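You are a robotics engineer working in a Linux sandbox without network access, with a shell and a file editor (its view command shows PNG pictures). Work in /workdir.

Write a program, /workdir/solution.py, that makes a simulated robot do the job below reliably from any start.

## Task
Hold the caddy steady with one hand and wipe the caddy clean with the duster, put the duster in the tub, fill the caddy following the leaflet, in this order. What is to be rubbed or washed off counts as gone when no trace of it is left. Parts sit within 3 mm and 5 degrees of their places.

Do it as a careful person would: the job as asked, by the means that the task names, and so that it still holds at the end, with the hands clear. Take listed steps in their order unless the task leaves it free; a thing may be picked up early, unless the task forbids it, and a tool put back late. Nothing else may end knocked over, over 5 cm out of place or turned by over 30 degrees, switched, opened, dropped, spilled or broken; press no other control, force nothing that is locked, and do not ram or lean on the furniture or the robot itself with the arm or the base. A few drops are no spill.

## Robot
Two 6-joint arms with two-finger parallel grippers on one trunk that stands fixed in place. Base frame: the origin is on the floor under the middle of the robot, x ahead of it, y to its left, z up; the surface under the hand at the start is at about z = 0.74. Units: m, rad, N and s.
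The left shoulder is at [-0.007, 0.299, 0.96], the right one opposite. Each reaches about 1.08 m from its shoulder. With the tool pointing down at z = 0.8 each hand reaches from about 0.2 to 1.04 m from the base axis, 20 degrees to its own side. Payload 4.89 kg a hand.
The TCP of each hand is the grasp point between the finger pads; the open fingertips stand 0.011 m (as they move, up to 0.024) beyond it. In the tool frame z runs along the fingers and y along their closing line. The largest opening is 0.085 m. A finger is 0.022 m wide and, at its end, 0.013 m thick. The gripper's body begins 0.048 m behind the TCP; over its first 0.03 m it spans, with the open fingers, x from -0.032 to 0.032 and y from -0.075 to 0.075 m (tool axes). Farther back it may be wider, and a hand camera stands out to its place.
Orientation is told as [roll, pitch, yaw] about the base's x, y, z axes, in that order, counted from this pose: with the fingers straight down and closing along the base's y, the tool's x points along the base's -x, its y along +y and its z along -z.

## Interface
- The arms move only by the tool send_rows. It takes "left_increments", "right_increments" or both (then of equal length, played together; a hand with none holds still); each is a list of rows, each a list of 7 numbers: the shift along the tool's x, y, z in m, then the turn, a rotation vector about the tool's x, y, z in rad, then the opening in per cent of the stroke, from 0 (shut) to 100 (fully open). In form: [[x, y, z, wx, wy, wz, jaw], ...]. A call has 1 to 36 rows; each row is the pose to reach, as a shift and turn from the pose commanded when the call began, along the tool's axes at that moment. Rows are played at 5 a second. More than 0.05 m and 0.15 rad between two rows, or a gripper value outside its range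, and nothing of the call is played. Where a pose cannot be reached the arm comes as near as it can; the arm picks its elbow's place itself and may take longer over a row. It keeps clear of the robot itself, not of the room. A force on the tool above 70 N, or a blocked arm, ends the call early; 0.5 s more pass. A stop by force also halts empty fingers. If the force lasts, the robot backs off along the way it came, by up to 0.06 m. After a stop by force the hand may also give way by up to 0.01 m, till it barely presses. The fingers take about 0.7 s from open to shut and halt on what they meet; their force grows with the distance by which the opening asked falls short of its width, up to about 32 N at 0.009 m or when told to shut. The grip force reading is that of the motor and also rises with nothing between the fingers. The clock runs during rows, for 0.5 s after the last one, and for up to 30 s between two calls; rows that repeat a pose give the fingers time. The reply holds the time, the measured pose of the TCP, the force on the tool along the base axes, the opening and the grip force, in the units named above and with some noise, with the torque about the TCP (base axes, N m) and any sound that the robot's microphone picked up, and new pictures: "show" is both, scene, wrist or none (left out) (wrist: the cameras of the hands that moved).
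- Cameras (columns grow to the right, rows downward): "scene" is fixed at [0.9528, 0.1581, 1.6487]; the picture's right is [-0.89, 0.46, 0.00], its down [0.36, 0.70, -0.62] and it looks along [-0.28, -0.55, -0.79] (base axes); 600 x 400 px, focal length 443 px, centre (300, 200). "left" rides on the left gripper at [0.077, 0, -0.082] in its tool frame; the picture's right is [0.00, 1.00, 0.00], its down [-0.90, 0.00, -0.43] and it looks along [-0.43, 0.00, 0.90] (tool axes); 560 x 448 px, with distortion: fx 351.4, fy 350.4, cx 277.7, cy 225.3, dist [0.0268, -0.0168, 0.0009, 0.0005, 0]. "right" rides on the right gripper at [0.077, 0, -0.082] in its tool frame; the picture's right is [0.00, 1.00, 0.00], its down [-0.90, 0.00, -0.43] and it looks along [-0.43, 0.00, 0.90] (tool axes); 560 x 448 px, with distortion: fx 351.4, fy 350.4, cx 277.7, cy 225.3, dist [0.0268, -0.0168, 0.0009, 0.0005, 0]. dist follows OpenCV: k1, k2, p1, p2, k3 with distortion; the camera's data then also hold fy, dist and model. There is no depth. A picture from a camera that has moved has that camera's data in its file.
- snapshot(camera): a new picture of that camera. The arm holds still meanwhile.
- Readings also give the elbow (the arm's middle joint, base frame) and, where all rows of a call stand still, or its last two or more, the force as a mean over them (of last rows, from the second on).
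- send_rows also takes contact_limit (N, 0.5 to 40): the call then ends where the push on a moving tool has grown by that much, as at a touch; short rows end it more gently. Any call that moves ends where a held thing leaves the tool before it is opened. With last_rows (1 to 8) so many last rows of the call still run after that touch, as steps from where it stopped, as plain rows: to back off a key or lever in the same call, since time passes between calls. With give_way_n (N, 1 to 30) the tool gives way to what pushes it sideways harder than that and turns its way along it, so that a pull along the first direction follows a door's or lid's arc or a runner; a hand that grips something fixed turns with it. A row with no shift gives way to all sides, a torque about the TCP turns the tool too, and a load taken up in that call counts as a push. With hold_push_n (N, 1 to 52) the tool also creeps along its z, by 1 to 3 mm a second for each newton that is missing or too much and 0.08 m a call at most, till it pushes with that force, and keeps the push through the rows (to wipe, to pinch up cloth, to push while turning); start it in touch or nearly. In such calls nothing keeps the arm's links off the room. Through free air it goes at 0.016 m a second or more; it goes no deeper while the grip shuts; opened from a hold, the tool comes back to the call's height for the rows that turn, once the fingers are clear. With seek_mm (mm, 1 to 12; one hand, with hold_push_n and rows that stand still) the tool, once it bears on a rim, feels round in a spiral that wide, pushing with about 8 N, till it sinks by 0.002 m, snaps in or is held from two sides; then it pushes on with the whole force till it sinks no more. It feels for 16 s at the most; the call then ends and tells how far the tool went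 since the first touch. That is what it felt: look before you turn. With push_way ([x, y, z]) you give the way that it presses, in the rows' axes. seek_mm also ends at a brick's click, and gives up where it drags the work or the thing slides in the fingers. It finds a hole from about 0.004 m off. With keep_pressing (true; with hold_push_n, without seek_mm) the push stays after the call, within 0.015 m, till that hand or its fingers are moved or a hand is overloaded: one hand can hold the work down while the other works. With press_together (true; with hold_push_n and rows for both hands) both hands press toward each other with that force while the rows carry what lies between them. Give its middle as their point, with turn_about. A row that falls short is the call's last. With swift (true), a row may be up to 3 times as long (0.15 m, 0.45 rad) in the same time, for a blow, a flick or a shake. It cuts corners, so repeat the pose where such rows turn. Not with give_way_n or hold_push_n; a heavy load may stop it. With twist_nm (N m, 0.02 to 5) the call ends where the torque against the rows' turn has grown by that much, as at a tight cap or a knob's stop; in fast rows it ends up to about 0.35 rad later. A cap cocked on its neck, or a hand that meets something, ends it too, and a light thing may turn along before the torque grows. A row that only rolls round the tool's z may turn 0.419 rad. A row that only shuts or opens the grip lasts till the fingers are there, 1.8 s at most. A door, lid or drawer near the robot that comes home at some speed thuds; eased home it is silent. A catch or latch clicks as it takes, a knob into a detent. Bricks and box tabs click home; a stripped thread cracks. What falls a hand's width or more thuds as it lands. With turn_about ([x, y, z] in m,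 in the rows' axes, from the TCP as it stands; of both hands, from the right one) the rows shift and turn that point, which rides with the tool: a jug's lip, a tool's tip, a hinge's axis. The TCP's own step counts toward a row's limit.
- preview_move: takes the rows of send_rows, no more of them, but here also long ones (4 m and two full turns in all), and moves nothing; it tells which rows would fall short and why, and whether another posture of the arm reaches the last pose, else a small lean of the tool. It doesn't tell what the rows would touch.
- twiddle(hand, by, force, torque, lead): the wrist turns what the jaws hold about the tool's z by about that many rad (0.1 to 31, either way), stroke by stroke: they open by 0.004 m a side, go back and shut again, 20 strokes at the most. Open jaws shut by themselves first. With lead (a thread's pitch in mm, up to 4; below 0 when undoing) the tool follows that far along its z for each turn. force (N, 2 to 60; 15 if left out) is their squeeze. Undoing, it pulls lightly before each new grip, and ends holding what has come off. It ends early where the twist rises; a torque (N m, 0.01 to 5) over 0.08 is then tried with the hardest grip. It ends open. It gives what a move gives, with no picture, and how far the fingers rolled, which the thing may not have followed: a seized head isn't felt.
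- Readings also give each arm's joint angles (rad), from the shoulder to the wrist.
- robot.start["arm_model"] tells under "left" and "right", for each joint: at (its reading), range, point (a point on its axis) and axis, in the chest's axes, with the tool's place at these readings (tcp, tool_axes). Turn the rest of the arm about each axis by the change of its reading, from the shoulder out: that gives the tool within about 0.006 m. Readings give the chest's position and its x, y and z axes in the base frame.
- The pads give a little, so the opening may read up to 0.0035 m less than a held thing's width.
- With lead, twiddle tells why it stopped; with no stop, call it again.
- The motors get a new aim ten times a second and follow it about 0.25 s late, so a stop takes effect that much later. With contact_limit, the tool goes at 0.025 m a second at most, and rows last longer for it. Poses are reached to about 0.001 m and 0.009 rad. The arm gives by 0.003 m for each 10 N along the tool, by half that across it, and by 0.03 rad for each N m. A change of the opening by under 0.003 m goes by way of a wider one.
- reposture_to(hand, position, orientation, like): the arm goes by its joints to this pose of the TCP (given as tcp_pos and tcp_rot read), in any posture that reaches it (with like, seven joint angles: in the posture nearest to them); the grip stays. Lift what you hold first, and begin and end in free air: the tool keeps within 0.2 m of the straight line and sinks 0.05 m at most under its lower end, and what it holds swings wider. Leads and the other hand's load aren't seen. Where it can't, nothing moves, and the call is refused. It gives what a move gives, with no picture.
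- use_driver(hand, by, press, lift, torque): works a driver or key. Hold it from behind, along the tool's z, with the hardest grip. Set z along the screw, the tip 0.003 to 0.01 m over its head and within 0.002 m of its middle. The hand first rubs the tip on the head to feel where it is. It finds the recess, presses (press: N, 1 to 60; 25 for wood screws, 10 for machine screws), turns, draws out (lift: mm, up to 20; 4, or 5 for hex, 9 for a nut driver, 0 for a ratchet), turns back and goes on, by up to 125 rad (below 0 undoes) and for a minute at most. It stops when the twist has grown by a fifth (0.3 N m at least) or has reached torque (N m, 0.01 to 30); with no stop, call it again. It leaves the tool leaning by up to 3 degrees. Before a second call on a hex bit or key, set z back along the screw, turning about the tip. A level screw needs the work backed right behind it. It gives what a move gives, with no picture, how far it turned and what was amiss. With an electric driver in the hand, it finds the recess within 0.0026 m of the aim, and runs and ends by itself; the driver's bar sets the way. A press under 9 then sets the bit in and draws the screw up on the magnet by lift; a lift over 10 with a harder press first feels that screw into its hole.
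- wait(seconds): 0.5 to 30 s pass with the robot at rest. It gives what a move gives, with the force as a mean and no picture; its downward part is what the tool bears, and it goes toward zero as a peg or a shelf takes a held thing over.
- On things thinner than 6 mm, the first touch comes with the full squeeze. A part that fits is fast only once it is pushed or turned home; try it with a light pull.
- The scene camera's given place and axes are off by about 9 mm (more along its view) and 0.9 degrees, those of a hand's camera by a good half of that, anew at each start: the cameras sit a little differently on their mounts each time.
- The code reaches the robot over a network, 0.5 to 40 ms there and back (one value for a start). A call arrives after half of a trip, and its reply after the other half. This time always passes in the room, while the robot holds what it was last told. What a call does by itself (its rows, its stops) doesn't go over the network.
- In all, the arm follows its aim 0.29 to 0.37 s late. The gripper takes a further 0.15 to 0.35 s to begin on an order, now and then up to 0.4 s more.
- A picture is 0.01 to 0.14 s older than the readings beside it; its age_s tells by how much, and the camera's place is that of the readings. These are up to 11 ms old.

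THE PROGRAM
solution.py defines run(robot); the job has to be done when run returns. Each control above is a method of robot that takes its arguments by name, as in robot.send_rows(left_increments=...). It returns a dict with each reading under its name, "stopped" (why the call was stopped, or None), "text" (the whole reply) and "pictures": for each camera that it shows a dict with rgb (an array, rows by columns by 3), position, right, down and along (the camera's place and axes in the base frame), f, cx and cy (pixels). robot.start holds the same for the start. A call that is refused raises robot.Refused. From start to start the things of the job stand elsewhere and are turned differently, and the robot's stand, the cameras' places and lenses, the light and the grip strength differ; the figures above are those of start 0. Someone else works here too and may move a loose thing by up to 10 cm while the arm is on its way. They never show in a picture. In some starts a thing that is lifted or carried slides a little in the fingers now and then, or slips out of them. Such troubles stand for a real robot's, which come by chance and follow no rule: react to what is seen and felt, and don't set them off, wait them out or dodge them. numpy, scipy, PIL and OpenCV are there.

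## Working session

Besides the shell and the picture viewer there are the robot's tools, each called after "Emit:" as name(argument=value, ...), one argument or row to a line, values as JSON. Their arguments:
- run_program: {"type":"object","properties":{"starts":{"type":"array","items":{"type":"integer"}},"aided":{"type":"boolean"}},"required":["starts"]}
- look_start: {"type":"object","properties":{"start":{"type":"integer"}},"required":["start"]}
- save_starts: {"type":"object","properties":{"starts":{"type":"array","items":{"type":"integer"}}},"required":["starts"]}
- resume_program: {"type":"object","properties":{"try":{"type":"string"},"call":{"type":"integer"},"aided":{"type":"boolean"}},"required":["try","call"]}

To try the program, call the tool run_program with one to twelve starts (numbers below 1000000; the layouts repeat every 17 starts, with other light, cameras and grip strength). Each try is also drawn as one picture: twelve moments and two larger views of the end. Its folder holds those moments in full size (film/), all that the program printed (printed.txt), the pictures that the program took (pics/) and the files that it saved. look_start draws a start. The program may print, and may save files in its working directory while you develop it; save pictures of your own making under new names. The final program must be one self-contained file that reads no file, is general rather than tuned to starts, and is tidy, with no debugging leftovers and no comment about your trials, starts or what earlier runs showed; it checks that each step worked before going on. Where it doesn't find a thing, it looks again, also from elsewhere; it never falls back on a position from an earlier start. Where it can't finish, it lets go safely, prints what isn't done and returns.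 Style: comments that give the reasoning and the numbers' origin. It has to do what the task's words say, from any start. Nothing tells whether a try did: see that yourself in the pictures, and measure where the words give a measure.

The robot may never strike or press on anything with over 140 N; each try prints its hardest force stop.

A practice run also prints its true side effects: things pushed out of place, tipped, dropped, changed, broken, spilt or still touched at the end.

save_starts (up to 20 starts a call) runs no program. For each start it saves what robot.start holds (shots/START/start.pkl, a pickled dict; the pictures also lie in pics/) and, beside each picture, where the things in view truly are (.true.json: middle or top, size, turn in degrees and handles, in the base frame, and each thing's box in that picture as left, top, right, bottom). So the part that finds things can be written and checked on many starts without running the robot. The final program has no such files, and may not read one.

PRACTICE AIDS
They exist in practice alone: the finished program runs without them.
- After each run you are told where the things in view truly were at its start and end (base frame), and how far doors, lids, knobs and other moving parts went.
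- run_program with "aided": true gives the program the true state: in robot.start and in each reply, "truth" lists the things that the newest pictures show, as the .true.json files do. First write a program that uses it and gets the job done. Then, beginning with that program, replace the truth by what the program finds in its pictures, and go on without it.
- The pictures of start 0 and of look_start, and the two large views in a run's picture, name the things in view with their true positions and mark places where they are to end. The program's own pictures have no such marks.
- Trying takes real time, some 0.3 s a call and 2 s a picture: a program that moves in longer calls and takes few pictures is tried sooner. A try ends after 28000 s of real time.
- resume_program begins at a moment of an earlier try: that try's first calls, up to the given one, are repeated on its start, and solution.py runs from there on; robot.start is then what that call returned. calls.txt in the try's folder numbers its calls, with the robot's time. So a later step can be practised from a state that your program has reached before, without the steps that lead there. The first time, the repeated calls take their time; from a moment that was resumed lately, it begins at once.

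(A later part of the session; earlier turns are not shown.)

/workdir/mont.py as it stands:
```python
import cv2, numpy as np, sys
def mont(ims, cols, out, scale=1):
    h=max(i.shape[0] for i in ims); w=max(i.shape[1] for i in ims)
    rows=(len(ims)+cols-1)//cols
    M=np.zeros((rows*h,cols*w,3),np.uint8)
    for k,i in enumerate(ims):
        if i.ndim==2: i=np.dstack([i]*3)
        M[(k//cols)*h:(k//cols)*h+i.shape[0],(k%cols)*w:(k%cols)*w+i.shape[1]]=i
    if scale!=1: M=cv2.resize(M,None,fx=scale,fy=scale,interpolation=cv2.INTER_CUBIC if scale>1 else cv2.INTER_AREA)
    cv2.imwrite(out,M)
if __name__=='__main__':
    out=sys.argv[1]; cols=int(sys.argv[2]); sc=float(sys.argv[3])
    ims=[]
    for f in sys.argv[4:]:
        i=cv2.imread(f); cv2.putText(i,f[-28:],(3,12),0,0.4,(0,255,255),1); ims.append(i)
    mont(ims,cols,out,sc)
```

```bash
cd /workdir; sed -n 1,420p p3_job.py
```

```text
# ------------------------------------------------------------------- looking

SURE = 0.6      # a fit's worth from which a close view counts as showing the thing
MOVED = 0.14    # a thing may be moved by 10 cm, and a first sighting be 4 cm off


class Part(Thing):
    """A thing that goes into the caddy, gripped `depth` deep across one of its `axes`."""

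    def __init__(self, name, shape, x, y, z=CADDY_FLOOR, yaw=0.0, axes=(1,), depth=0.016):
        super().__init__(name, shape)
        self.goal = upright(x, y, z, yaw)       # its place in the caddy's frame
        self.entry = RIM - z                    # so high over it, it is level with the rim
        self.axes, self.depth = axes, depth
        self.twins = [pose(), upright(0, 0, 0, np.pi)]      # turns that leave it the same
        if shape is DIVIDER:
            self.twins += [shape.upturned @ twin for twin in self.twins]
        self.misses = []                        # tool poses at which the fingers missed it


class Room:
    """What is known of the things, and the ways to look for them."""

    def __init__(self, robot):
        self.robot, self.readings = robot, dict(robot.start)
        self.arms = [Arm(robot, name, self.readings) for name in ('left', 'right')]
        self.caddy, self.tub = Thing('caddy', CADDY), Thing('tub', TUB)
        self.duster = Thing('duster', DUSTER)
        # A divider is best gripped by its edges: so the hand can lean towards its stand.
        self.dividers = [Part('divider', DIVIDER, POCKET_X, y, yaw=np.pi / 2, axes=(1, 0, 2))
                         for y in (-SLOT_Y, SLOT_Y)]
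        self.pack = Part('tissue pack', PACK, REAR_X, 0, axes=(0,))
        # The lid is a 9 mm plate on a 6 mm plug, half of which is in when the fingers meet the rim.
        self.lid = Part('lid', LID, REAR_X, 0, RIM - 0.006, axes=(0,), depth=0.011)
        self.pots = [Part(colour + ' pot', Pot(colour), POCKET_X, y, depth=0.015)
                     for colour, y in (('purple', -POCKET_Y), ('orange', 0), ('green', POCKET_Y))]
        self.parts = [*self.dividers, self.pack, self.lid, *self.pots]
        self.shelf = None       # where the pack stood at first, turned like the trays
        self.lay = None         # where the duster lay at first: a free spot of the table

    def other(self, arm):
        return self.arms[arm is self.arms[0]]

    def nearest(self, point):
        """The arm nearest to a point, a free one if there is any."""
        return min(self.arms, key=lambda arm: (bool(arm.load), length(point - arm.shoulder)))

    def carrier(self):
        return next((arm for arm in self.arms if arm.load), None)

    def use(self, arm):
        """Clear the way for an arm, and let it pass over a fallen part that sticks up."""
        held = [each.load for each in self.arms]
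        arm.ceiling = self.other(arm).ceiling = max([ALOFT] + [
            apply(frame, thing.shape.corners)[:, 2].max() + 0.023
            for thing, frame, _ in self.bodies() if thing not in held])
        if not self.other(arm).load:
            self.other(arm).park()
        return arm

    def bodies(self):
        held = {arm.load: arm.tool @ arm.hold for arm in self.arms if arm.load}
        standing = {thing: thing.pose for thing in (self.caddy, self.tub, *self.parts)
                    if thing.pose is not None}
        return [(thing, frame, thing.shape.boxes) for thing, frame in {**standing, **held}.items()]

    def view(self, arm=None):
        """A new picture from an arm's camera, or else from the scene camera."""
        name = arm.name if arm else 'scene'
        self.readings.update(self.robot.snapshot(camera=name))
        hands = [(None, each.tool, hand_boxes(each.width)[:6 if each is arm else None])
                 for each in self.arms]
        return View(self.readings['pictures'][name], arm and arm.mount, self.bodies() + hands)

    def note(self, thing, frame, rough=False):
        """Record a thing's pose; what is in the caddy moves with it."""
        if rough:
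            frame = upright(*frame[:2, 3], TABLE + thing.shape.foot, yaw_of(frame))
        if thing is self.caddy:
            for part in self.parts:
                if part.inside:
                    part.pose = frame @ inverse(thing.pose) @ part.pose
        thing.pose = frame

    def sightings(self, view, thing, middle, radius, least):
        """Fits of a thing in a view, without those that lie on another part."""
        others = [part for part in self.parts if thing in self.parts and part is not thing
                  and part.pose is not None]
        fits = detect(view, thing, middle, radius, 4 if thing in self.dividers else 2)
        return [fit for fit in fits if fit.worth >= least and fit.spread < 0.008
                and not any((np.abs(apply(inverse(part.pose), fit.pose[:3, 3]))
                             < part.shape.size / 2 + 0.012)[:2].all() for part in others)]

    def stayed(self, view, thing):
        """Refine a well-known pose from a view that shows some of the thing, in any light."""
        fit = Fit([view], thing, thing.pose, (0.002, 0.002, 0, 0, 0, 0.02), reach=6,
                  any_ground=True)
        stayed = not view.rough and fit.support >= 0.65 and apart(fit.pose, thing.pose) < 0.004
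        if stayed:
            self.note(thing, fit.pose)
        return stayed

    def recognise(self, view, thing, middle=None):
        """Update a standing thing from a close view; tells whether the view shows it."""
        if thing.pose is not None and thing.pose[2, 2] < 0.99:
            # A fallen part has been measured from three sides, which one view cannot better.
            fit = Fit([view], thing, thing.pose, (0.002,) * 3 + (0.03,) * 3, reach=6,
                      any_ground=True)
            if fit.support >= SURE and apart(fit.pose, thing.pose) < 0.005:
                return True
        elif thing.pose is not None:
            fit = measure(view, thing, thing.pose)
            clear = fit.worth >= SURE and fit.spread < 0.005
            if clear:
                self.note(thing, fit.pose, view.rough)
            # Shadows can reverse the edges of the grey caddy, and dim those of a dark pot.
            if (thing is self.caddy or not clear) and fit.colour > 0.4 and self.stayed(view, thing):
                return True
            if clear:
                return True
        middle, radius = (thing.pose[:3, 3], MOVED) if middle is None else (middle, 0.28)
        for fit in self.sightings(view, thing, middle, radius, SURE)[:1]:
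            self.note(thing, fit.pose, view.rough)
            return True
        return False

    def look(self, arm, point, distance=0.27, spin=0.0):
        try:
            self.use(arm).travel(arm.viewpoint(point, distance, spin), STROKE)
        except Setback:
            if self.readings['stopped']:    # falling short only gives another viewpoint
                raise
        return self.view(arm)

    def overviews(self, near):
        """Ever wider views, each with the middle and radius of the region to search."""
        if near is not None:
            near = np.append(near[:2], TABLE)
            for spin in (0.0, 1.2, -1.2):
                yield self.look(self.nearest(near), near, 0.40, spin), near, 0.28
        free = [arm for arm in self.arms if not arm.load]
        for arm in free:
            arm.park()
        yield self.view(), np.array([0.7, 0.0, TABLE]), 0.8
        for arm in free:
            for azimuth in (-0.6, 0.0, 0.6):
                point = arm.shoulder * (1, 1, 0) + turn(UP * azimuth) @ (0.75, 0, TABLE)
                yield self.look(arm, point, 0.50), point, 0.45

    def confirm(self, thing, guess):
        """Look from close by where a thing is thought to be, and follow it if it lies aside."""
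        before = thing.pose
        self.note(thing, guess, rough=guess is not before)
        for _ in range(3):
            guess, top = thing.pose, apply(thing.pose, UP * thing.shape.height)
            if not self.recognise(self.look(self.nearest(top), top), thing):
                break
            if apart(thing.pose, guess) < 0.04:
                return True
        thing.pose = before
        return False

    def study(self, part, point):
        """Look from three sides at what may be a fallen part; tells whether it is."""
        views = [self.look(self.nearest(point), point, 0.30, spin) for spin in (0.0, 1.5, -1.5)]
        fit = any_attitude(views, part, point)
        if fit is None or fit.support < 0.7:
            return False
        part.pose = fit.pose
        return True

    def locate(self, thing, near=None):
        """Measure a thing, looking for it as widely as it takes."""
        if thing.pose is not None:
            if self.confirm(thing, thing.pose):
                return
            near = thing.pose[:3, 3]
        studied = []
        for view, middle, radius in self.overviews(near):
            for fit in self.sightings(view, thing, middle, radius, 0.4)[:2]:
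                if self.confirm(thing, fit.pose):
                    return
            for point in likely_spots(view, thing, middle, radius) if thing in self.parts else []:
                # A pot may roll for a while, so a spot gets a second chance.
                if sum(length(point - each) < 0.04 for each in studied) < 2:
                    studied.append(point)
                    if self.study(thing, point):
                        return
        raise Setback(f'the {thing.name} was not found')

    def calibrate(self, arm):
        """Fit the camera's mount, and the caddy with it, to views from four sides."""
        views, seeds = [], []
        # Aiming beside the middle tells a roll of the camera from a turn of the caddy.
        for spin, lean, y in ((0, 0.25, 0.045), (1.5, -0.1, 0),
                              (-1.5, -0.1, 0), (0, -0.35, -0.045)):
            top = apply(self.caddy.pose, (0, y, RIM))
            self.use(arm).travel(arm.viewpoint(top, 0.25, spin, lean), opening=STROKE)
            view = self.view(arm)
            # The mount may be 7 mm off, so each view first gets a pose of its own.
            for fit in self.sightings(view, self.caddy, top, MOVED, 0.5)[:1]:
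                views.append(view)
                seeds.append(fit.pose)
        fit = len(views) >= 3 and Fit(
            views, self.caddy, self.caddy.pose, (0.02, 0.02, 0, 0, 0, 0.2), reach=4,
            mount_slack=(0.005,) * 3 + (0.01,) * 3, seeds=seeds)
        if not fit or fit.support < 0.55:
            raise Setback(f'the {arm.name} camera could not be calibrated')
        arm.mount = fit.mount
        self.note(self.caddy, fit.pose)

    def survey(self):
        """Sight the large things with the scene camera, and calibrate the hands' cameras."""
        view = self.view()
        for thing in (self.caddy, self.tub, self.pack, self.lid):
            if thing.pose is None:
                for fit in self.sightings(view, thing, (0.7, 0.0), 0.8, 0.5)[:1]:
                    self.note(thing, fit.pose, rough=True)
        self.locate(self.caddy)
        first = self.nearest(self.caddy.pose[:3, 3])
        for arm in (first, self.other(first)):
            if arm.mount is None:
                self.calibrate(arm)

    def survey_parts(self):
        """Find the lid and the pots from over the pack, and the dividers from over the pots."""
        self.locate(self.pack)
        middle = self.pack.pose[:3, 3]
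        for parts, distance in (([self.lid, *self.pots], 0.36), (self.dividers, 0.27)):
            view = self.look(self.nearest(middle), middle, distance)
            for part in [part for part in parts if not self.recognise(view, part, middle)]:
                self.locate(part, middle)
            middle = np.mean([apply(pot.pose, UP * 0.07) for pot in self.pots], axis=0)
        # The right divider goes into the right slot, which the right arm can reach.
        self.dividers[0].pose, self.dividers[1].pose = sorted(
            (divider.pose for divider in self.dividers), key=lambda frame: bearing(frame[:3, 3]))
        yaws = [yaw_of(part.pose) for part in (*self.dividers, self.pack, self.lid)]
        self.shelf = upright(*self.pack.pose[:3, 3], np.median(yaws))

    def clearance(self, tool, width, gripped=None):
        """The least distance from the hand at a pose to the table and the things."""
        hand = hand_boxes(width)
        points = apply(tool, lattice(hand, 4))
        gaps = [points[:, 2].min() - TABLE]
        for thing, frame, boxes in self.bodies():
            if thing is not gripped and apart(frame, tool) < 0.4:
                gaps += [gap(points, frame, boxes),
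                         gap(apply(frame, thing.shape.points), tool, hand)]
        return min(gaps)


# -------------------------------------------------------------------- wiping

def cloth_map(view, middle, radius, z):
    """A level grid of points 3 mm apart, and which of them show the duster.

    The trays are nearly as blue, but have only half the table's brightness.
    """
    grid = level_grid(middle, radius, z, 0.003)
    flat, seen = view.flatten(view.colour('blue') * (view.rgb.mean(2) > 0.55 * view.grey), grid)
    cloth = ((flat > 0.5) & seen).astype(np.uint8)
    for operation in (cv2.MORPH_CLOSE, cv2.MORPH_OPEN):
        cloth = cv2.morphologyEx(cloth, operation, np.ones((3, 3), np.uint8))
    return grid, cloth


def cloth_points(view, middle, radius):
    """Points of the table well inside the duster's outline, if it shows, from its middle out."""
    grid, cloth = cloth_map(view, middle, radius, TABLE + 0.01)
    depth = 0.003 * cv2.distanceTransform(np.pad(cloth, 1), cv2.DIST_L2, 5)[1:-1, 1:-1]
    if depth.max() < 0.018:
        return []
    _, labels = cv2.connectedComponents((depth > 0.7 * depth.max()).astype(np.uint8))
    middle = grid[labels == labels.flat[depth.argmax()]].mean(0)
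    inner = (depth > 0.009) & (np.linalg.norm(grid - middle, axis=2) < 0.08)
    points = sorted(grid[::4, ::4][inner[::4, ::4]], key=lambda point: length(point - middle))
    return [point - UP * 0.01 for point in (middle, *points)]


def specks(view, caddy):
    """Dark spots on the caddy's front wall, a row (y, z) each."""
    step = 0.0005
    y, z = np.meshgrid(np.arange(-0.104, 0.104, step), np.arange(0.003, RIM - 0.003, step))
    grid = apply(caddy.pose, np.dstack([np.full_like(y, FRONT_WALL), y, z]))
    flat = cv2.GaussianBlur(view.flatten(np.log(view.rgb.mean(2) + 8), grid)[0], (0, 0), 2.5)
    # The lesser curvature of the brightness: high at a spot, zero along a shadow's edge.
    yy, zz, yz = (cv2.Sobel(flat, cv2.CV_32F, *order) / 4 for order in ((2, 0), (0, 2), (1, 1)))
    depth = 25 * ((yy + zz) / 2 - np.hypot((yy - zz) / 2, yz))
    logo = cv2.dilate(view.flatten(view.colour('green'), grid)[0], np.ones((17, 17))) > 0.5
    found = (depth > 0.04) & (depth == cv2.dilate(depth, np.ones((9, 9))))
    found &= ~logo & (z > 0.008) & (z < RIM - 0.007)
    return np.c_[y[found], z[found]]


class Wiping:
    """Wipes the caddy with one hand while the other holds it, and stows the duster."""
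    OPENING = 0.06      # gathers a fold about 10 mm thick

    def __init__(self, room):
        self.room, self.caddy, self.duster = room, room.caddy, room.duster

    def find(self):
        """Points at which to pinch the duster, as measured from straight above."""
        room, duster = self.room, self.duster
        if duster.pose is None:
            views = chain([(room.view(), (0.7, 0.0), 0.8)], room.overviews(self.caddy.pose[:3, 3]))
        else:
            views = room.overviews(duster.pose[:3, 3])
        for view, middle, radius in views:
            for point in cloth_points(view, middle, radius)[:1]:
                points = cloth_points(room.look(room.nearest(point), point, 0.33), point, 0.2)
                if points:
                    duster.pose = pose(points[0])
                    return points
        raise Setback('the duster was not found')

    def pinch_pose(self, arm, points):
        """The first pose at one of the points that keeps the open hand off the things around."""
        ways = sorted(product(np.arange(0, 0.8, 0.08), (0, 0.5, -0.5, 1, -1, 1.5, -1.5)),
                      key=lambda way: way[0] + abs(way[1]))
        for point, (lean, swerve) in product(points, ways):
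            axes = attitude(bearing(point - arm.shoulder) + swerve, lean)
            tool = tips_at(point, axes, self.OPENING)
            if arm.reaches(shifted(tool, UP * 0.08), 0.005) and all(
                    self.room.clearance(shifted(tool, UP * rise), self.OPENING) > 0.003
                    for rise in (0.012, 0.05)):
                return tool
        raise Setback(f'the {arm.name} hand cannot get at the duster')

    def pinch(self, arm, points):
        """Press the open fingers onto the duster, gather a fold and lift it."""
        for _ in range(3):      # follow it if it was moved while the hand was on its way
            tool, aimed = self.pinch_pose(arm, points), points[0]
            self.room.use(arm).travel(arm.aloft(tool @ pose((0, 0, -0.15))), self.OPENING)
            points = cloth_points(self.room.view(arm), aimed, 0.2)
            if not points:
                raise Setback('the duster is not where it was')
            if length(points[0] - aimed) < 0.035:
                break
        arm.travel(shifted(tool, UP * 0.07))
        if not arm.feel(shifted(tool, -UP * 0.004), 3, 0.004):
            raise Setback('the duster does not lie on the table')
        arm.press([arm.aim] * 4, 5, -UP)
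        arm.press([arm.aim] * 8, 5, -UP, opening=0)
        arm.load, arm.hold, arm.span = self.duster, pose(UP * fingertip(0)), 0.0
        arm.move(arm.aloft(arm.aim), step=0.02)

    def put_down(self, arm, tool):
        """Lower the duster till the tool is at a pose, slowly, so that it piles up there."""
        arm.travel(arm.aloft(tool))
        arm.move(arm.within_reach(shifted(tool, UP * 0.08)), step=0.02)
        arm.feel(tool, 5, 0.005)
        self.duster.pose = pose((*apply(arm.tool, arm.hold[:3, 3])[:2], TABLE))
        arm.release(0.05, 0.07)

    def put_back(self, arm):
        self.put_down(arm, arm.leaning(self.room.lay + UP * 0.035, 0))

    def inspect(self, arm):
        """The specks on the front wall, seen from 0.2 m and 40 degrees above."""
        for _ in range(3):
            middle = apply(self.caddy.pose, (FRONT_WALL, 0, RIM / 2))
            axes = attitude(yaw_of(self.caddy.pose) - 0.2 * arm.side, 0.42)
            self.room.use(arm).travel(
                arm.aloft(pose(middle - axes @ (CAMERA + 0.21 * SIGHT), axes)), STROKE)
            view, before = self.room.view(arm), self.caddy.pose
            if not self.room.recognise(view, self.caddy):
                self.room.locate(self.caddy)
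            elif apart(self.caddy.pose, before) < 0.015:
                return specks(view, self.caddy)
        raise Setback("the caddy's wall could not be seen")

    @contextmanager
    def holding(self, arm):
        """Grip the middle wall between two slots, leaning away from the wiping hand."""
        def grip():
            for y, lean in product((0, POCKET_Y * arm.side), (0.45, 0.55, 0.65, 0.75)):
                point = (MIDDLE_WALL, y - arm.side * 0.012 * np.tan(lean), RIM - 0.027)
                tool = self.caddy.pose @ tips_at(point, attitude(-arm.side * np.pi / 2, lean), 0)
                if arm.reaches(tool) and arm.reaches(tool @ pose((0, 0, -0.085))):
                    return tool
            raise Setback(f'the {arm.name} hand cannot reach the caddy')

        planned = grip()
        arm.travel(planned @ pose((0, 0, -0.085)), 0.03)
        seen = self.room.recognise(self.room.view(arm), self.caddy)
        if not seen or apart(grip(), planned) > 0.015:
            raise Setback('the caddy is not where it was')
        arm.move(grip() @ pose((0, 0, -0.045)))
        try:
            if not arm.feel(grip(), 5, 0.005):
                arm.grip(0)
            if not 0.0015 < arm.width < 0.008:      # the wall is 5 mm thick
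                raise Setback("the fingers missed the caddy's wall")
            yield
        finally:
            arm.grip(0.03)
            arm.move(arm.aim @ pose((0, 0, -0.06)), step=0.015)

    def rub(self, arm, spots):
        """Wipe to and fro over the spots with 4 N, in lanes from the top down and up again."""
        spots = np.vstack([spots, (-0.05, 0.03), (0.05, 0.06)])
        ends = np.clip((spots[:, 0].min() - 0.02, spots[:, 0].max() + 0.02), -0.1, 0.1)
        # The cloth is squeezed down the wall, so it also wipes 3 cm under the fingertips.
        lanes = np.linspace(spots[:, 1].max(), max(0.028, spots[:, 1].min()), 3)
        frame, axes = self.caddy.pose, attitude(0.0, 0.8)

        def tool(x, y, z):
            return frame @ tips_at(np.array([x, y, z]), axes, 0)

        y, far = ends[::-arm.side]
        arm.travel(tool(FRONT_WALL - 0.07, y, lanes[0] + 0.03))
        # The gathered cloth flattens to about 2 cm.
        arm.move(tool(FRONT_WALL - 0.028, y, lanes[0]), step=0.01)
        arm.press([arm.aim] * 6, 4, frame[:3, 0])
        for z in (*lanes, *lanes[::-1]):
            x = apply(inverse(frame) @ arm.aim, UP * fingertip(0))[0]
            arm.press([tool(x, y, z), tool(x, far, z)], 4, frame[:3, 0], step=0.015)
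```

```bash
cd /workdir; sed -n 420,830p p3_job.py; cat dev.py; cat lv.py
```

```text
            arm.press([tool(x, y, z), tool(x, far, z)], 4, frame[:3, 0], step=0.015)
            y, far = far, y
        arm.move(tool(FRONT_WALL - 0.07, y, lanes[0] + 0.03), step=0.02)

    def wipe(self):
        room, wiper = self.room, self.room.carrier()
        if not wiper:
            room.locate(room.tub)
            points = self.find()
            room.lay = points[0] if room.lay is None else room.lay
            # The hand on the duster's side of the caddy wipes, so that the arms do not cross.
            wiper = room.arms[int(apply(inverse(self.caddy.pose), room.lay)[1] < 0)]
            self.pinch(wiper, points)
        holder = room.other(wiper)
        wiper.travel(wiper.aloft(wiper.leaning(room.lay, 0)))
        spots = self.inspect(holder)
        for _ in range(4):
            with self.holding(holder):
                try:
                    self.rub(wiper, spots)
                finally:
                    wiper.travel(wiper.aloft(wiper.leaning(room.lay, 0)))
            spots = self.inspect(holder)
            if not len(spots):
                return
        raise Setback(f'{len(spots)} specks are left on the caddy')

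    def over_tub(self, arm):
        """The fingertips 1 cm under the tub's rim, with the duster's fold along the tub."""
        tub = self.room.tub.pose
        return arm.leaning(apply(tub, UP * (TUB.height - 0.01)), 0, yaw_of(tub))

    def stowed(self):
        """Whether the duster lies in the tub with no more than 3 square cm over the rim."""
        room, tub = self.room, self.room.tub
        room.locate(tub)
        top = apply(tub.pose, UP * TUB.height)
        grid, cloth = cloth_map(room.look(room.nearest(top), top), top, 0.2, top[2])
        points = np.abs(apply(inverse(tub.pose), grid[cloth > 0]))
        inside = (points[:, :2] < TUB.size[:2] / 2 + 0.002).all(1)
        return inside.sum() * 0.003 ** 2 > 0.004 and (~inside).sum() * 0.003 ** 2 < 0.0003

    def stow(self):
        room, arm = self.room, self.room.carrier()
        try:
            if arm:
                self.over_tub(arm)
        except Setback:     # out of this hand's reach, so it is left for the other
            self.put_back(arm)
        if not room.carrier():
            if self.stowed():
                return
            arm = room.nearest(room.tub.pose[:3, 3])
            self.pinch(arm, self.find())
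        tool, before = self.over_tub(arm), room.tub.pose
        room.use(arm).travel(arm.aloft(shifted(tool, UP * 0.18)))
        room.recognise(room.view(arm), room.tub)
        if apart(room.tub.pose, before) > 0.01:
            raise Setback('the tub is not where it was')
        self.put_down(arm, tool)
        if not self.stowed():
            raise Setback('the duster is not wholly in the tub')


# ------------------------------------------------------------------- filling

Grip = namedtuple('Grip', 'cost frame tool width')  # the part's pose, and the tool's in its frame
Plan = namedtuple('Plan', 'part arm grip place')


def lean_of(tool):
    return np.arccos(np.clip(-tool[2, 2], -1, 1))


def lowest_tip(tool, width):
    return apply(tool, lattice(hand_boxes(width)[:2], 2))[:, 2].min()


class Filling:
    """Takes the parts and puts them into the caddy."""
    SPARE = 0.014       # the fingers come down this much wider than the part
    MOST_LEAN = 0.86    # 49 degrees each way are enough to stand up a part that lies

    def __init__(self, room):
        self.room, self.caddy = room, room.caddy
        self.current = None

    def grips(self, part):
        """The ways to grip a part as it stands or lies, leaning about the fingers' closing line.

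        The pads are aimed at a point near a face or in the middle, with the tips 8 mm beyond it.
        """
        shape, frames = part.shape, [part.pose]
        spreads = np.maximum(shape.size / 2 + 0.008 - part.depth, 0)
        if shape.is_round:      # a standing pot is best gripped along its row, a lying one level
            top = part.pose[:3, 2]
            across = unit(np.cross(top, self.room.shelf[:3, 0] if top[2] > 0.9 else UP))
            frames = [pose(part.pose[:3, 3], np.c_[np.cross(across, top), across, top])
                      @ upright(0, 0, 0, yaw) for yaw in np.radians((0, 30, -30, 60, -60, 90))]
            spreads *= UP
        ground = apply(part.pose, shape.corners)[:, 2].min()
        for frame, axis in product(frames, part.axes):
            up, closing, width = frame[2, :3], np.eye(3)[axis], shape.size[axis]
            if abs(up[axis]) > 0.6:
                continue
            points = product(*[np.unique(spread * np.linspace(-1, 1, 5 if spread > 0.05 else 3))
                               for spread in spreads * (1 - closing)])
            for point, lean, sense, beyond in product(
                    points, np.radians(range(-48, 49, 3)), (1, -1), (0.008, 0.004)):
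                z = turn(closing * lean) @ unit(closing * up[axis] - up)
                tool = tips_at(shape.middle + point + beyond * z,
                               np.c_[np.cross(sense * closing, z), sense * closing, z], width)
                if lean_of(frame @ tool) > self.MOST_LEAN or z @ point > 0.002:
                    continue
                rise = max(0, ground + 0.0005 - lowest_tip(frame @ tool, width))
                lever = length(point[:2]) + length(np.cross(point, up))
                cost = (lean_of(frame @ tool) / 2 + 4 * lever + 0.3 * (beyond < 0.008)
                        + 0.5 * (frame is not frames[0]) + part.axes.index(axis)
                        + 2 * sum(np.abs(frame @ tool - miss).max() < 0.2
                                  and apart(frame @ tool, miss) < 0.02 for miss in part.misses))
                yield Grip(cost, frame, shifted(tool, up * rise), width)

    def rests(self, part):
        """Poses, each with a cost, in which to lay a part aside for a better grip.

        The pack's place is free, or else the pack's top is, and both hands reach it. A pot
        or divider is laid with its top towards the robot, so that a leaning hand can take it.
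        """
        room, pack = self.room, self.room.pack
        taken = part is not pack and not pack.inside
        ground = pack.pose @ pose(UP * PACK.height) if taken else room.shelf
        if part not in room.dividers:
            yield 0, ground
        if part not in (pack, room.lid):
            for yaw, side in product(np.radians(range(-120, 121, 30)),
                                     [0] if part.shape.is_round else [0, 1]):
                axes = Rotation.from_euler('zyz', (side * np.pi / 2, -np.pi / 2, yaw)).as_matrix()
                lying = pose((0 if taken else -0.03, 0, part.shape.size[side] / 2), axes)
                yield 0.5 + abs(yaw) + side, ground @ lying @ pose(-part.shape.middle)

    def plan(self, part, places, final=False):
        """The best way, if there is one, to carry a part to one of these places and their costs.

        The hand leans as little as the arm's reach and the things around allow.
        `final` says that the place is the part's own in the caddy.
        """
        room, options, clearances = self.room, [], {}
        grips = [(arm, grip) for grip in self.grips(part) for arm in room.arms
                 if arm.reaches(shifted(grip.frame @ grip.tool, UP * 0.02), 0.002)]
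        for (arm, grip), (cost, place), twin in product(grips, places, part.twins):
            start, end = grip.frame @ grip.tool, place @ twin @ grip.tool
            if lean_of(end) > self.MOST_LEAN:
                continue
            # The fingers stay over the rim, so a part falls the last of the way.
            floor = TABLE + RIM if final else place[2, 3] - 0.03
            fall = max(0, floor - lowest_tip(end, grip.width))
            above = shifted(end, UP * (part.entry + 0.015 if final else 0.03))
            # On its way up the part may be drawn in by 2 cm without meeting its neighbours.
            lifted = shifted(start, UP * (ALOFT - part.pose[2, 3]))
            if (fall < 0.035 and arm.reaches(above, 0.005)
                    and arm.posture(lifted)[0] < arm.STRETCH + 0.015):
                spins = arm.posture(start)[1], arm.posture(above)[1]
                cost += (grip.cost + lean_of(end) / 2 + 15 * fall
                         + 0.05 * (abs(spins[1] - spins[0]) + abs(spins[0]))
                         + 0.5 * (length(turn_of(inverse(start) @ end)) > 2.2))
                options.append((cost, Plan(part, arm, grip, place @ twin)))

        def clearance(grip):
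            if id(grip) not in clearances:
                opening = min(STROKE, grip.width + self.SPARE)
                own = gap(part.shape.points, grip.tool, hand_boxes(grip.width)[6:])
                clearances[id(grip)] = min([own] + [
                    room.clearance(grip.frame @ grip.tool @ pose((0, 0, -back)), opening, part)
                    for back in (0, 0.025, 0.055) if own > 0])
            return clearances[id(grip)]

        options.sort(key=lambda option: option[0])
        return next((plan for least, (_, plan) in product((0.003, 0.0008), options)
                     if clearance(plan.grip) >= least), None)

    def detours(self, part):
        """Plans to lay a part aside, or else to move a pot in its way to where the duster lay."""
        room = self.room
        yield self.plan(part, self.rests(part))
        for pot in sorted(room.pots, key=lambda pot: apart(pot.pose, part.pose)):
            if pot is not part and not pot.inside and apart(pot.pose, part.pose) < 0.12:
                place = upright(*room.lay, yaw_of(room.shelf)) @ pose((0, pot.goal[1, 3], 0))
                yield self.plan(pot, [(0, place)])

    def take(self, part, arm, grip):
        """Grip a part and lift it."""
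        room, opening = self.room, min(STROKE, grip.width + self.SPARE)
        part.pose = grip.frame
        room.use(arm).travel(grip.frame @ grip.tool @ pose((0, 0, -0.055)), opening)
        if not room.recognise(room.view(arm), part) or apart(part.pose, grip.frame) > 0.015:
            raise Setback(f'the {part.name} is not where it was')
        if part.shape.is_round and part.pose[2, 2] > 0.9:
            part.pose = pose(part.pose[:3, 3], grip.frame[:3, :3])
        tool = part.pose @ grip.tool
        arm.move(tool @ pose((0, 0, -0.035)))
        touched = arm.feel(tool, 5, 0.004)
        if not touched:
            arm.grip(0)
        if touched or not -0.005 < arm.width - grip.width < 0.002:     # the pads give 3.5 mm
            part.misses.append(tool)
            arm.release(opening, 0.04)
            raise Setback(f'the fingers missed the {part.name}')
        # The fingers have centred the part between them and turned it square to their pads.
        offset = (inverse(arm.tool) @ part.pose - inverse(grip.tool))[:3, 3]
        arm.load, arm.hold = part, shifted(inverse(grip.tool), offset * (1, 0, 1))
        arm.span, part.inside = grip.width, False
        arm.move(shifted(arm.aim, UP * 0.02), step=0.007)

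    def sight(self, arm):
        """Measure the part in the hand; tells whether the caddy shows under it as expected."""
        part, view, pads = arm.load, self.room.view(arm), pose(UP * 0.012)

        def fit(x, z, swing):
            # Between the pads the part can slide and swing, but hardly turn any other way.
            slide = pads @ pose((x, 0, z), turn((0, swing, 0))) @ inverse(pads)
            return Fit([view], part, arm.tool @ slide @ arm.hold,
                       (0.005, 0.001, 0.005, 0, 0.08, 0.01), arm.tool @ pads, any_ground=True)

        best = fit(0, 0, 0)
        if best.support < 0.75:
            slides = product((-0.007, 0, 0.007), (0, 0.006, 0.012), np.arange(-3, 4) * 0.12)
            best = max([best, *starmap(fit, slides)], key=lambda each: each.support)
        if best.support < SURE:
            raise Setback(f'the {part.name} does not show in the hand')
        arm.hold = inverse(arm.tool) @ best.pose
        view.bodies = self.room.bodies() + view.bodies[-2:]
        return self.room.stayed(view, self.caddy)

    def seek_caddy(self, arm):
        """Look past the load, from either side, for a caddy that does not show under it."""
        start = arm.aloft(arm.aim)
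        for side in (0.11, -0.11):
            arm.travel(arm.within_reach(shifted(start @ pose((0, side, 0)), UP * 0.07)))
            if self.room.recognise(self.room.view(arm), self.caddy):
                return
        raise Setback('the caddy is not where it was')

    def insert(self, arm, goal):
        """Put the held part at its goal, a pose in the caddy's frame."""
        part, entry = arm.load, arm.load.entry

        def tool(height, offset=(0, 0)):
            return self.caddy.pose @ shifted(goal, (*offset, height)) @ inverse(arm.hold)

        def height():
            return (inverse(self.caddy.pose) @ arm.tool @ arm.hold - goal)[2, 3]

        self.room.use(arm).travel(arm.aloft(tool(entry)))
        if not self.sight(arm):
            self.seek_caddy(arm)
        if not arm.reaches(tool(entry + 0.012), -0.003):
            raise Setback(f'the {arm.name} hand cannot reach the caddy')
        arm.travel(arm.aloft(tool(entry)))
        if arm.feel(tool(entry + 0.012), 4, 0.005):
            raise Setback(f'something is in the way of the {part.name}')
        arm.move(arm.aim, arm.aim)
        self.sight(arm)
        # The fingers are outside the walls, so they must stay over the rim.
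        lowest = max(0.0, TABLE + RIM + 0.001 - lowest_tip(tool(0), arm.width))
        first = max(entry - 0.009, lowest)
        # A divider has 1 mm of play to either side; if a part lands on the rim, try beside it.
        for offset in 0.001 * np.array([(0, 0), (1, 0), (-1, 0), (0, 1), (0, -1), (2, 0), (-2, 0),
                                        (3.5, 0), (-3.5, 0), (5, 0), (-5, 0)]):
            arm.move(*[tool(entry + 0.003, offset)] * 2, step=0.005)
            arm.true_up(tool(entry + 0.003, offset))
            if not arm.feel(tool(first, offset), 3, 0.002) or height() < entry - 0.0045:
                break
        else:
            raise Setback(f'the {part.name} does not go in')
        if first > lowest:
            arm.feel(tool(lowest + 0.001), 8, 0.004)
        if part is self.room.pack or part.shape.is_round:   # nothing guides these
            arm.true_up(tool(lowest))
        part.inside, part.pose = True, self.caddy.pose @ part.goal
        arm.release(arm.span + 0.007, 0.03)

    def set_down(self, arm, place):
        """Lower the held part till it rests at a pose, and let go."""
        part, tool = arm.load, place @ inverse(arm.hold)
        self.room.use(arm).travel(arm.aloft(tool))
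        arm.feel(shifted(tool, -UP * 0.001), 4, 0.005)
        part.pose = place
        arm.release(min(STROKE, arm.span + self.SPARE), 0.03)

    def put_back(self, arm):
        self.set_down(arm, arm.load.pose)

    def carry(self, part):
        """Take a part to its place, or else see to it that it can be taken better."""
        direct = self.plan(part, [(0, self.caddy.pose @ part.goal)], final=True)
        plan = direct or next(filter(None, self.detours(part)), None)
        if not plan:
            raise Setback(f'no hand can take the {part.name} where it is')
        self.take(plan.part, plan.arm, plan.grip)
        if direct:
            self.insert(plan.arm, inverse(self.caddy.pose) @ plan.place)
        else:
            self.set_down(plan.arm, plan.place)

    def examine(self, part):
        """Measure a part in the caddy; tells whether it sits within 2 mm and 3 degrees."""
        room, top = self.room, apply(part.pose, UP * part.shape.height)
        slotted = part in room.dividers
        view = room.look(room.nearest(top), top, 0.2, 1.4 * slotted)
        if not room.recognise(view, self.caddy):
            room.locate(self.caddy)
            raise Setback('the caddy was moved')
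        goal = self.caddy.pose @ part.goal
        if slotted:     # it can only stick too high in its slots, which shows from the side
            slack, shifts = (0, 0, 0.005, 0, 0, 0), np.outer((0, 8, 16), UP)
        else:
            slack = (0.004, 0.004, 0, 0, 0, 0.03)
            shifts = np.array([(0, 0, 0), (3, 0, 0), (-3, 0, 0), (0, 4, 0), (0, -4, 0)])
        fit = max((Fit([view], part, shifted(goal, 0.001 * shift), slack, any_ground=True)
                   for shift in shifts), key=lambda each: each.worth)
        error = inverse(goal) @ fit.pose
        if fit.worth < SURE:
            part.inside = False
            raise Setback(f'the {part.name} does not show in its place')
        part.pose = fit.pose
        return length(error[:2, 3]) < 0.002 and error[2, 3] < 0.005 and abs(yaw_of(error)) < 0.05

    def nudge(self, part):
        """Press the shut fingertips on a part's top and draw it into its place."""
        goal = self.caddy.pose @ part.goal
        top = apply(part.pose, UP * part.shape.height)
        arm = self.room.use(self.room.nearest(top))
        tool = arm.leaning(top, 0, yaw_of(goal))
        arm.travel(shifted(tool, UP * 0.02), 0)
        arm.feel(shifted(tool, -UP * 0.006), 3)
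        arm.press([arm.aim] * 4, 4, -UP)
        arm.press([shifted(arm.aim, (goal - part.pose)[:3, 3] * (1, 1, 0))] * 4, 4, -UP, step=0.001)
        arm.move(shifted(arm.aim, UP * 0.03), step=0.01)
        part.pose = goal

    def fill(self, part):
        room, arm = self.room, self.room.carrier()
        if arm:
            self.put_back(arm)
        if self.current is part:    # after a setback nothing is taken for granted
            room.locate(self.caddy)
        self.current = part
        for _ in range(6):
            if not part.inside:
                room.locate(part)
                # It may have fallen into its place.
                errors = inverse(self.caddy.pose @ part.goal) @ part.pose @ part.twins
                part.inside = any(error[2, 2] > 0.998 and length(error[:3, 3] * (1, 1, 3)) < 0.013
                                  for error in errors)
            if part.inside and self.examine(part):
                return
            if part.inside and not part.shape.is_round:
                self.nudge(part)
            else:
                self.carry(part)
        raise Setback(f'the {part.name} does not sit in its place')


# ------------------------------------------------------------------- the job

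def attempt(step):
    for _ in range(6):
        try:
            step()
            return True
        except Setback as setback:
            print('Setback:', setback)
    return False


def job(room, wiping, filling):
    """The steps in their order, each with its name."""
    steps = [('find the caddy', room.survey), ('wipe the caddy', wiping.wipe),
             ('put the duster in the tub', wiping.stow), ('find the parts', room.survey_parts)]
    steps += [(f'put in the {part.name}', partial(filling.fill, part)) for part in room.parts]
    # A step that finds its work done only checks it; this goes for all that still shows.
    steps += [(f'check the {part.name}', partial(filling.fill, part))
              for part in (room.lid, *room.pots)]
    return steps + [('check the duster', wiping.stow)]


def run(robot):
    room = Room(robot)
    wiping, filling = Wiping(room), Filling(room)

    def leave():
        """Put back what a hand still holds, and draw both hands clear."""
        arm = room.carrier()
        if arm:
            (wiping if arm.load is room.duster else filling).put_back(arm)
        for arm in room.arms:
            arm.park()

    steps = job(room, wiping, filling)
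    while steps and attempt(steps[0][1]):
        del steps[0]
    undone = [name for name, _ in steps] + ([] if attempt(leave) else ['draw the hands clear'])
    print('Not done: ' + ', '.join(undone) if undone else 'Done.')


# ---- development wrapper (not in the final program)
import time, pickle, traceback, sys, warnings; warnings.simplefilter("ignore")
_T0 = time.time(); _N = [0]; _ROOM = []; _LOG = []
_F = open('log.txt', 'w'); _print = print
def print(*a, **k):
    _print(*a, file=_F, flush=True)
    if str(a[0]).startswith(('Setback', 'Not done', 'Done')): _print(*a)
def _p(*a):
    t = _ROOM[0].readings['t'] if _ROOM else 0
    print(f'[{t:6.1f} {time.time()-_T0:4.0f}s c{_C[0]}]', *a, flush=True)
_C = [0]
def _fmt(P):
    r = np.degrees(Rotation.from_matrix(P[:3, :3]).as_euler('xyz'))
    return '(%.1f %.1f %.1f | %.1f %.1f %.1f)' % (*(1000 * P[:3, 3]), *r)
_ri = Room.__init__
def _init(self, robot):
    _ri(self, robot); _ROOM[:] = [self]
Room.__init__ = _init
_vi = View.__init__
def _vinit(self, picture, mount=None, bodies=()):
    _vi(self, picture, mount, bodies); _N[0] += 1; self.n = _N[0]
    _LOG.append(dict(n=self.n, pic={**picture, 'rgb': cv2.imencode('.png', np.asarray(picture['rgb']))[1]}, mount=mount,
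                     bodies=[(o.name if o else None, f, b) for o, f, b in bodies], fits=[],
                     read={k: v for k, v in _ROOM[0].readings.items() if k not in ('pictures', 'arm_model', 'text')}))
    self.log = _LOG[-1]
    held = [a for a in _ROOM[0].arms if a.load]
    if held and 'truth' in _ROOM[0].readings:
        a = held[0]; c = apply(a.tool @ a.hold, UP * a.load.shape.height / 2)
        near = [t for t in _ROOM[0].readings['truth'] if 'centre' in t and t['name'] != 'caddy' and length(np.array(t['centre']) - c) < 0.035]
        for t in near: _p('  truth', t['name'], 'off', (1000 * (np.array(t['centre']) - c)).round(), 'yaw', t.get('yaw'), 'tilt', t.get('tilt'))
View.__init__ = _vinit
_fi = Fit.__init__
def _finit(self, views, thing, guess, slack, *a, **k):
    _fi(self, views, thing, guess, slack, *a, **k)
    who = sys._getframe(1).f_code.co_name
    if who == 'measure': who = sys._getframe(2).f_code.co_name
    views[-1].log['fits'].append((thing.name, who, guess, self.pose, self.worth))
    first = who == 'fit' and sum(f[1] == 'fit' for f in views[-1].log['fits']) == 1
    if who not in ('detect', 'fit', 'refine') or first:
        _p(f'  fit v{views[-1].n} {who} {thing.name}', _fmt(self.pose), 'd', _fmt(inverse(guess) @ self.pose),
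           'sup %.2f sh %.2f col %.2f w %.2f sp %.2f' % (self.support, self.share, self.colour, self.worth, 1000 * self.spread),
           *([_fmt(self.mount)] if len(views) > 1 else []))
Fit.__init__ = _finit
class _Robot:
    def __init__(self, robot): self._r = robot; self.start = robot.start; self.Refused = robot.Refused
    def __getattr__(self, name):
        f = getattr(self._r, name)
        def call(**k):
            r = f(**k); _C[0] += 1
            odd = [a[:40] for a in r if a not in self.start and 'mean' not in a and 'allow' not in a and a not in ('truth', 'taken') and 'stopped' not in a]
            if r.get('stopped') or odd: _p('  reply', name, str(r.get('stopped'))[:110], odd)
            return r
        return call
def _trace(cls, name, after=None):
    f = getattr(cls, name)
    def g(self, *a, **k):
        if not after: _p(name, *[getattr(x, 'name', '') for x in a])
        r = f(self, *a, **k)
        if after: after(self, r, *a, **k)
        return r
    setattr(cls, name, g)
for _c, _ns in ((Room, 'locate calibrate confirm survey survey_parts'), (Filling, 'take insert seek_caddy nudge set_down'), (Wiping, 'find pinch put_down inspect rub stow wipe')):
    for _n in _ns.split():
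        if hasattr(_c, _n): _trace(_c, _n)
_trace(Room, 'sightings', lambda s, r, v, th, *a: _p(f'  sight v{v.n}', th.name, *['%s %.2f' % (_fmt(f.pose), f.worth) for f in r]))
_trace(Filling, 'plan', lambda s, r, part, places, final=False: _p('  plan', part.name, None) if not r else _p('  plan', part.name, r.arm.name, 'w%.0f lean %.0f>%.0f' % (1000 * r.grip.width, np.degrees(lean_of(r.grip.frame @ r.grip.tool)), np.degrees(lean_of(r.place @ r.grip.tool))), 'tip', (1000 * apply(r.grip.tool, UP * fingertip(r.grip.width))).round(), 'to', _fmt(r.place), final))
_aa = any_attitude
def any_attitude(views, thing, middle):
    f = _aa(views, thing, middle)
    _p('STUDY', views[0].n, thing.name, middle.round(3), f and (apply(f.pose, thing.shape.middle).round(3), f.pose[:3, 2].round(2), round(f.support, 2)), _truth(thing))
    return f
def _truth(part):
    key = {'divider': 'divider', 'tissue pack': 'pack', 'lid': 'lid', 'purple pot': 'tooth', 'orange pot': 'stirrer', 'green pot': 'sugar'}[part.name]
    return [(t['centre'], t['tilt']) for t in _ROOM[0].readings.get('truth', []) if key in t['name'] and 'tray' not in t['name'] and 'centre' in t]
_trace(Filling, 'sight', lambda s, r, arm: _p('  hold', _fmt(arm.hold), r))
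def _err(arm, target, point): return (1000 * (apply(arm.tool, point) - apply(target, point))).round(1)
_trace(Arm, 'feel', lambda s, r, target, *a, **k: _p('  feel', r, 'err', _err(s, target, s.hold[:3, 3] if s.load else np.zeros(3)), 'F', s.readings[s.name + '_wrist_force']))
_trace(Arm, 'grip', lambda s, r, o: _p('  grip', o, s.width, s.readings[s.name + '_gripper_force']))
_trace(Arm, 'press', lambda s, r, *a, **k: _p('  press', _fmt(inverse(_ROOM[0].caddy.pose) @ s.tool @ pose(UP * 0.024, DOWN)), 'w', s.width, 'F', s.readings['left_wrist_force'], s.readings['right_wrist_force']))
_sp = specks
def specks(view, caddy):
    r = _sp(view, caddy); _p('  specks v%d' % view.n, len(r), (1000 * r[:12]).round().astype(int).tolist()); return r
_trace(Wiping, 'stowed', lambda s, r: _p('  stowed', r))
_trace(Filling, 'examine', lambda s, r, part: _p('  check', part.name, r, (1000 * (inverse(s.caddy.pose) @ part.pose - part.goal)[:3, 3]).round(1)))
_run = run
def run(robot):
    try: _run(_Robot(robot))
    except Exception: traceback.print_exc(file=_F); _print(traceback.format_exc()[-400:])
    _p('end')
    r = robot.snapshot(camera='scene')
    if 'truth' in r:
        tr = r['truth'] + robot.snapshot(camera='left')['truth']; room = _ROOM[0]
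        c = [t for t in tr if t['name'] == 'caddy']
        if c:
            C = upright(*c[0]['centre'][:2], TABLE, np.radians(c[0]['yaw'] + 90)); out = []
            for part in room.parts:
                g = apply(part.goal, UP * part.shape.height / 2)
                key = {'divider': 'divider', 'tissue pack': 'pack', 'lid': 'lid', 'purple pot': 'tooth', 'orange pot': 'stirrer', 'green pot': 'sugar'}[part.name]
                e = [apply(inverse(C), t['centre']) - g for t in tr if key in t['name'] and 'centre' in t]
                if e: out.append('%s %.1f %.1f %.0f' % (key, *(1000 * min(e, key=length))))
            print('truth errors', '; '.join(out))
    pickle.dump(_LOG, open('log.pkl', 'wb'))
"""lv.py RUN views [cols scale]: draw logged views with their fits"""
import sys,pickle,glob
exec(open('/workdir/p1_vision.py').read()+open('/workdir/p2_arm.py').read())
from mont import mont
SH={'caddy':CADDY,'tub':TUB,'divider':DIVIDER,'tissue pack':PACK,'lid':LID,**{c+' pot':Pot(c) for c in('purple','orange','green')}}
TH={k:Thing(k,v) for k,v in SH.items()}
def load(run):
    run,_,st=str(run).partition(':')
    return {e['n']:e for e in pickle.load(open(glob.glob(f'runs/{int(run):03d}_start{st or "*"}')[0]+'/log.pkl','rb'))}
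def mk(e):
    return View({**e['pic'],'rgb':cv2.imdecode(e['pic']['rgb'],1)},e['mount'],[(TH.get(o),f,b) for o,f,b in e['bodies']])
def draw(v,fits,up=1):
    im=np.clip(v.rgb*150/v.grey,0,255).astype(np.uint8)[:,:,::-1].copy()
    if up!=1: im=cv2.resize(im,None,fx=up,fy=up,interpolation=cv2.INTER_CUBIC)
    for name,P,col in fits:
        if name not in TH: continue
        ed=TH[name].shape.edges((inverse(P)@v.camera)[:3,3]); pts=apply(P,ed[:,:3]); ok=v.shows(pts,TH[name])
        for p,o in zip((v.project(pts)+0.5)*up-0.5,ok):
            cv2.circle(im,tuple(int(x) for x in (p*16).round()),16,col if o else (90,90,90),-1,cv2.LINE_AA,4)
    return im
def crop(v,name,P,up=4,pad=12,marks=True):
    im=draw(v,[(name,P,(0,255,0))] if marks else [],up)
    px=v.project(apply(P,lattice(TH[name].shape.boxes,2)))
    a=np.maximum(px.min(0)-pad,0).astype(int)*up; b=(px.max(0)+pad).astype(int)*up
    return im[a[1]:b[1],a[0]:b[0]]
if __name__=='__main__':
    L=load(sys.argv[1]); ims=[]
    cols=int(sys.argv[3]) if len(sys.argv)>3 else 3; sc=float(sys.argv[4]) if len(sys.argv)>4 else 1
    for n in eval(sys.argv[2]):
        e=L[n]; best={}
        for name,who,g,P,w in e['fits']:
            k=(name,who=='detect',tuple((P[:2,3]/0.03).round()) if name=='divider' else 0)
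            if w>=best.get(k,(0.2,))[0]: best[k]=(w,P)
        fits=[(k[0],P,(0,255,0) if w>=0.7 else (0,0,255)) for k,(w,P) in best.items() if not k[1] or (k[0],False,k[2]) not in best]
        im=draw(mk(e),fits if len(sys.argv)<6 else [],max(1,sc)); cv2.putText(im,str(n),(3,16),0,0.6,(0,255,255),2); ims.append(im)
    mont(ims,cols,'my/a.png',min(1,sc))
```

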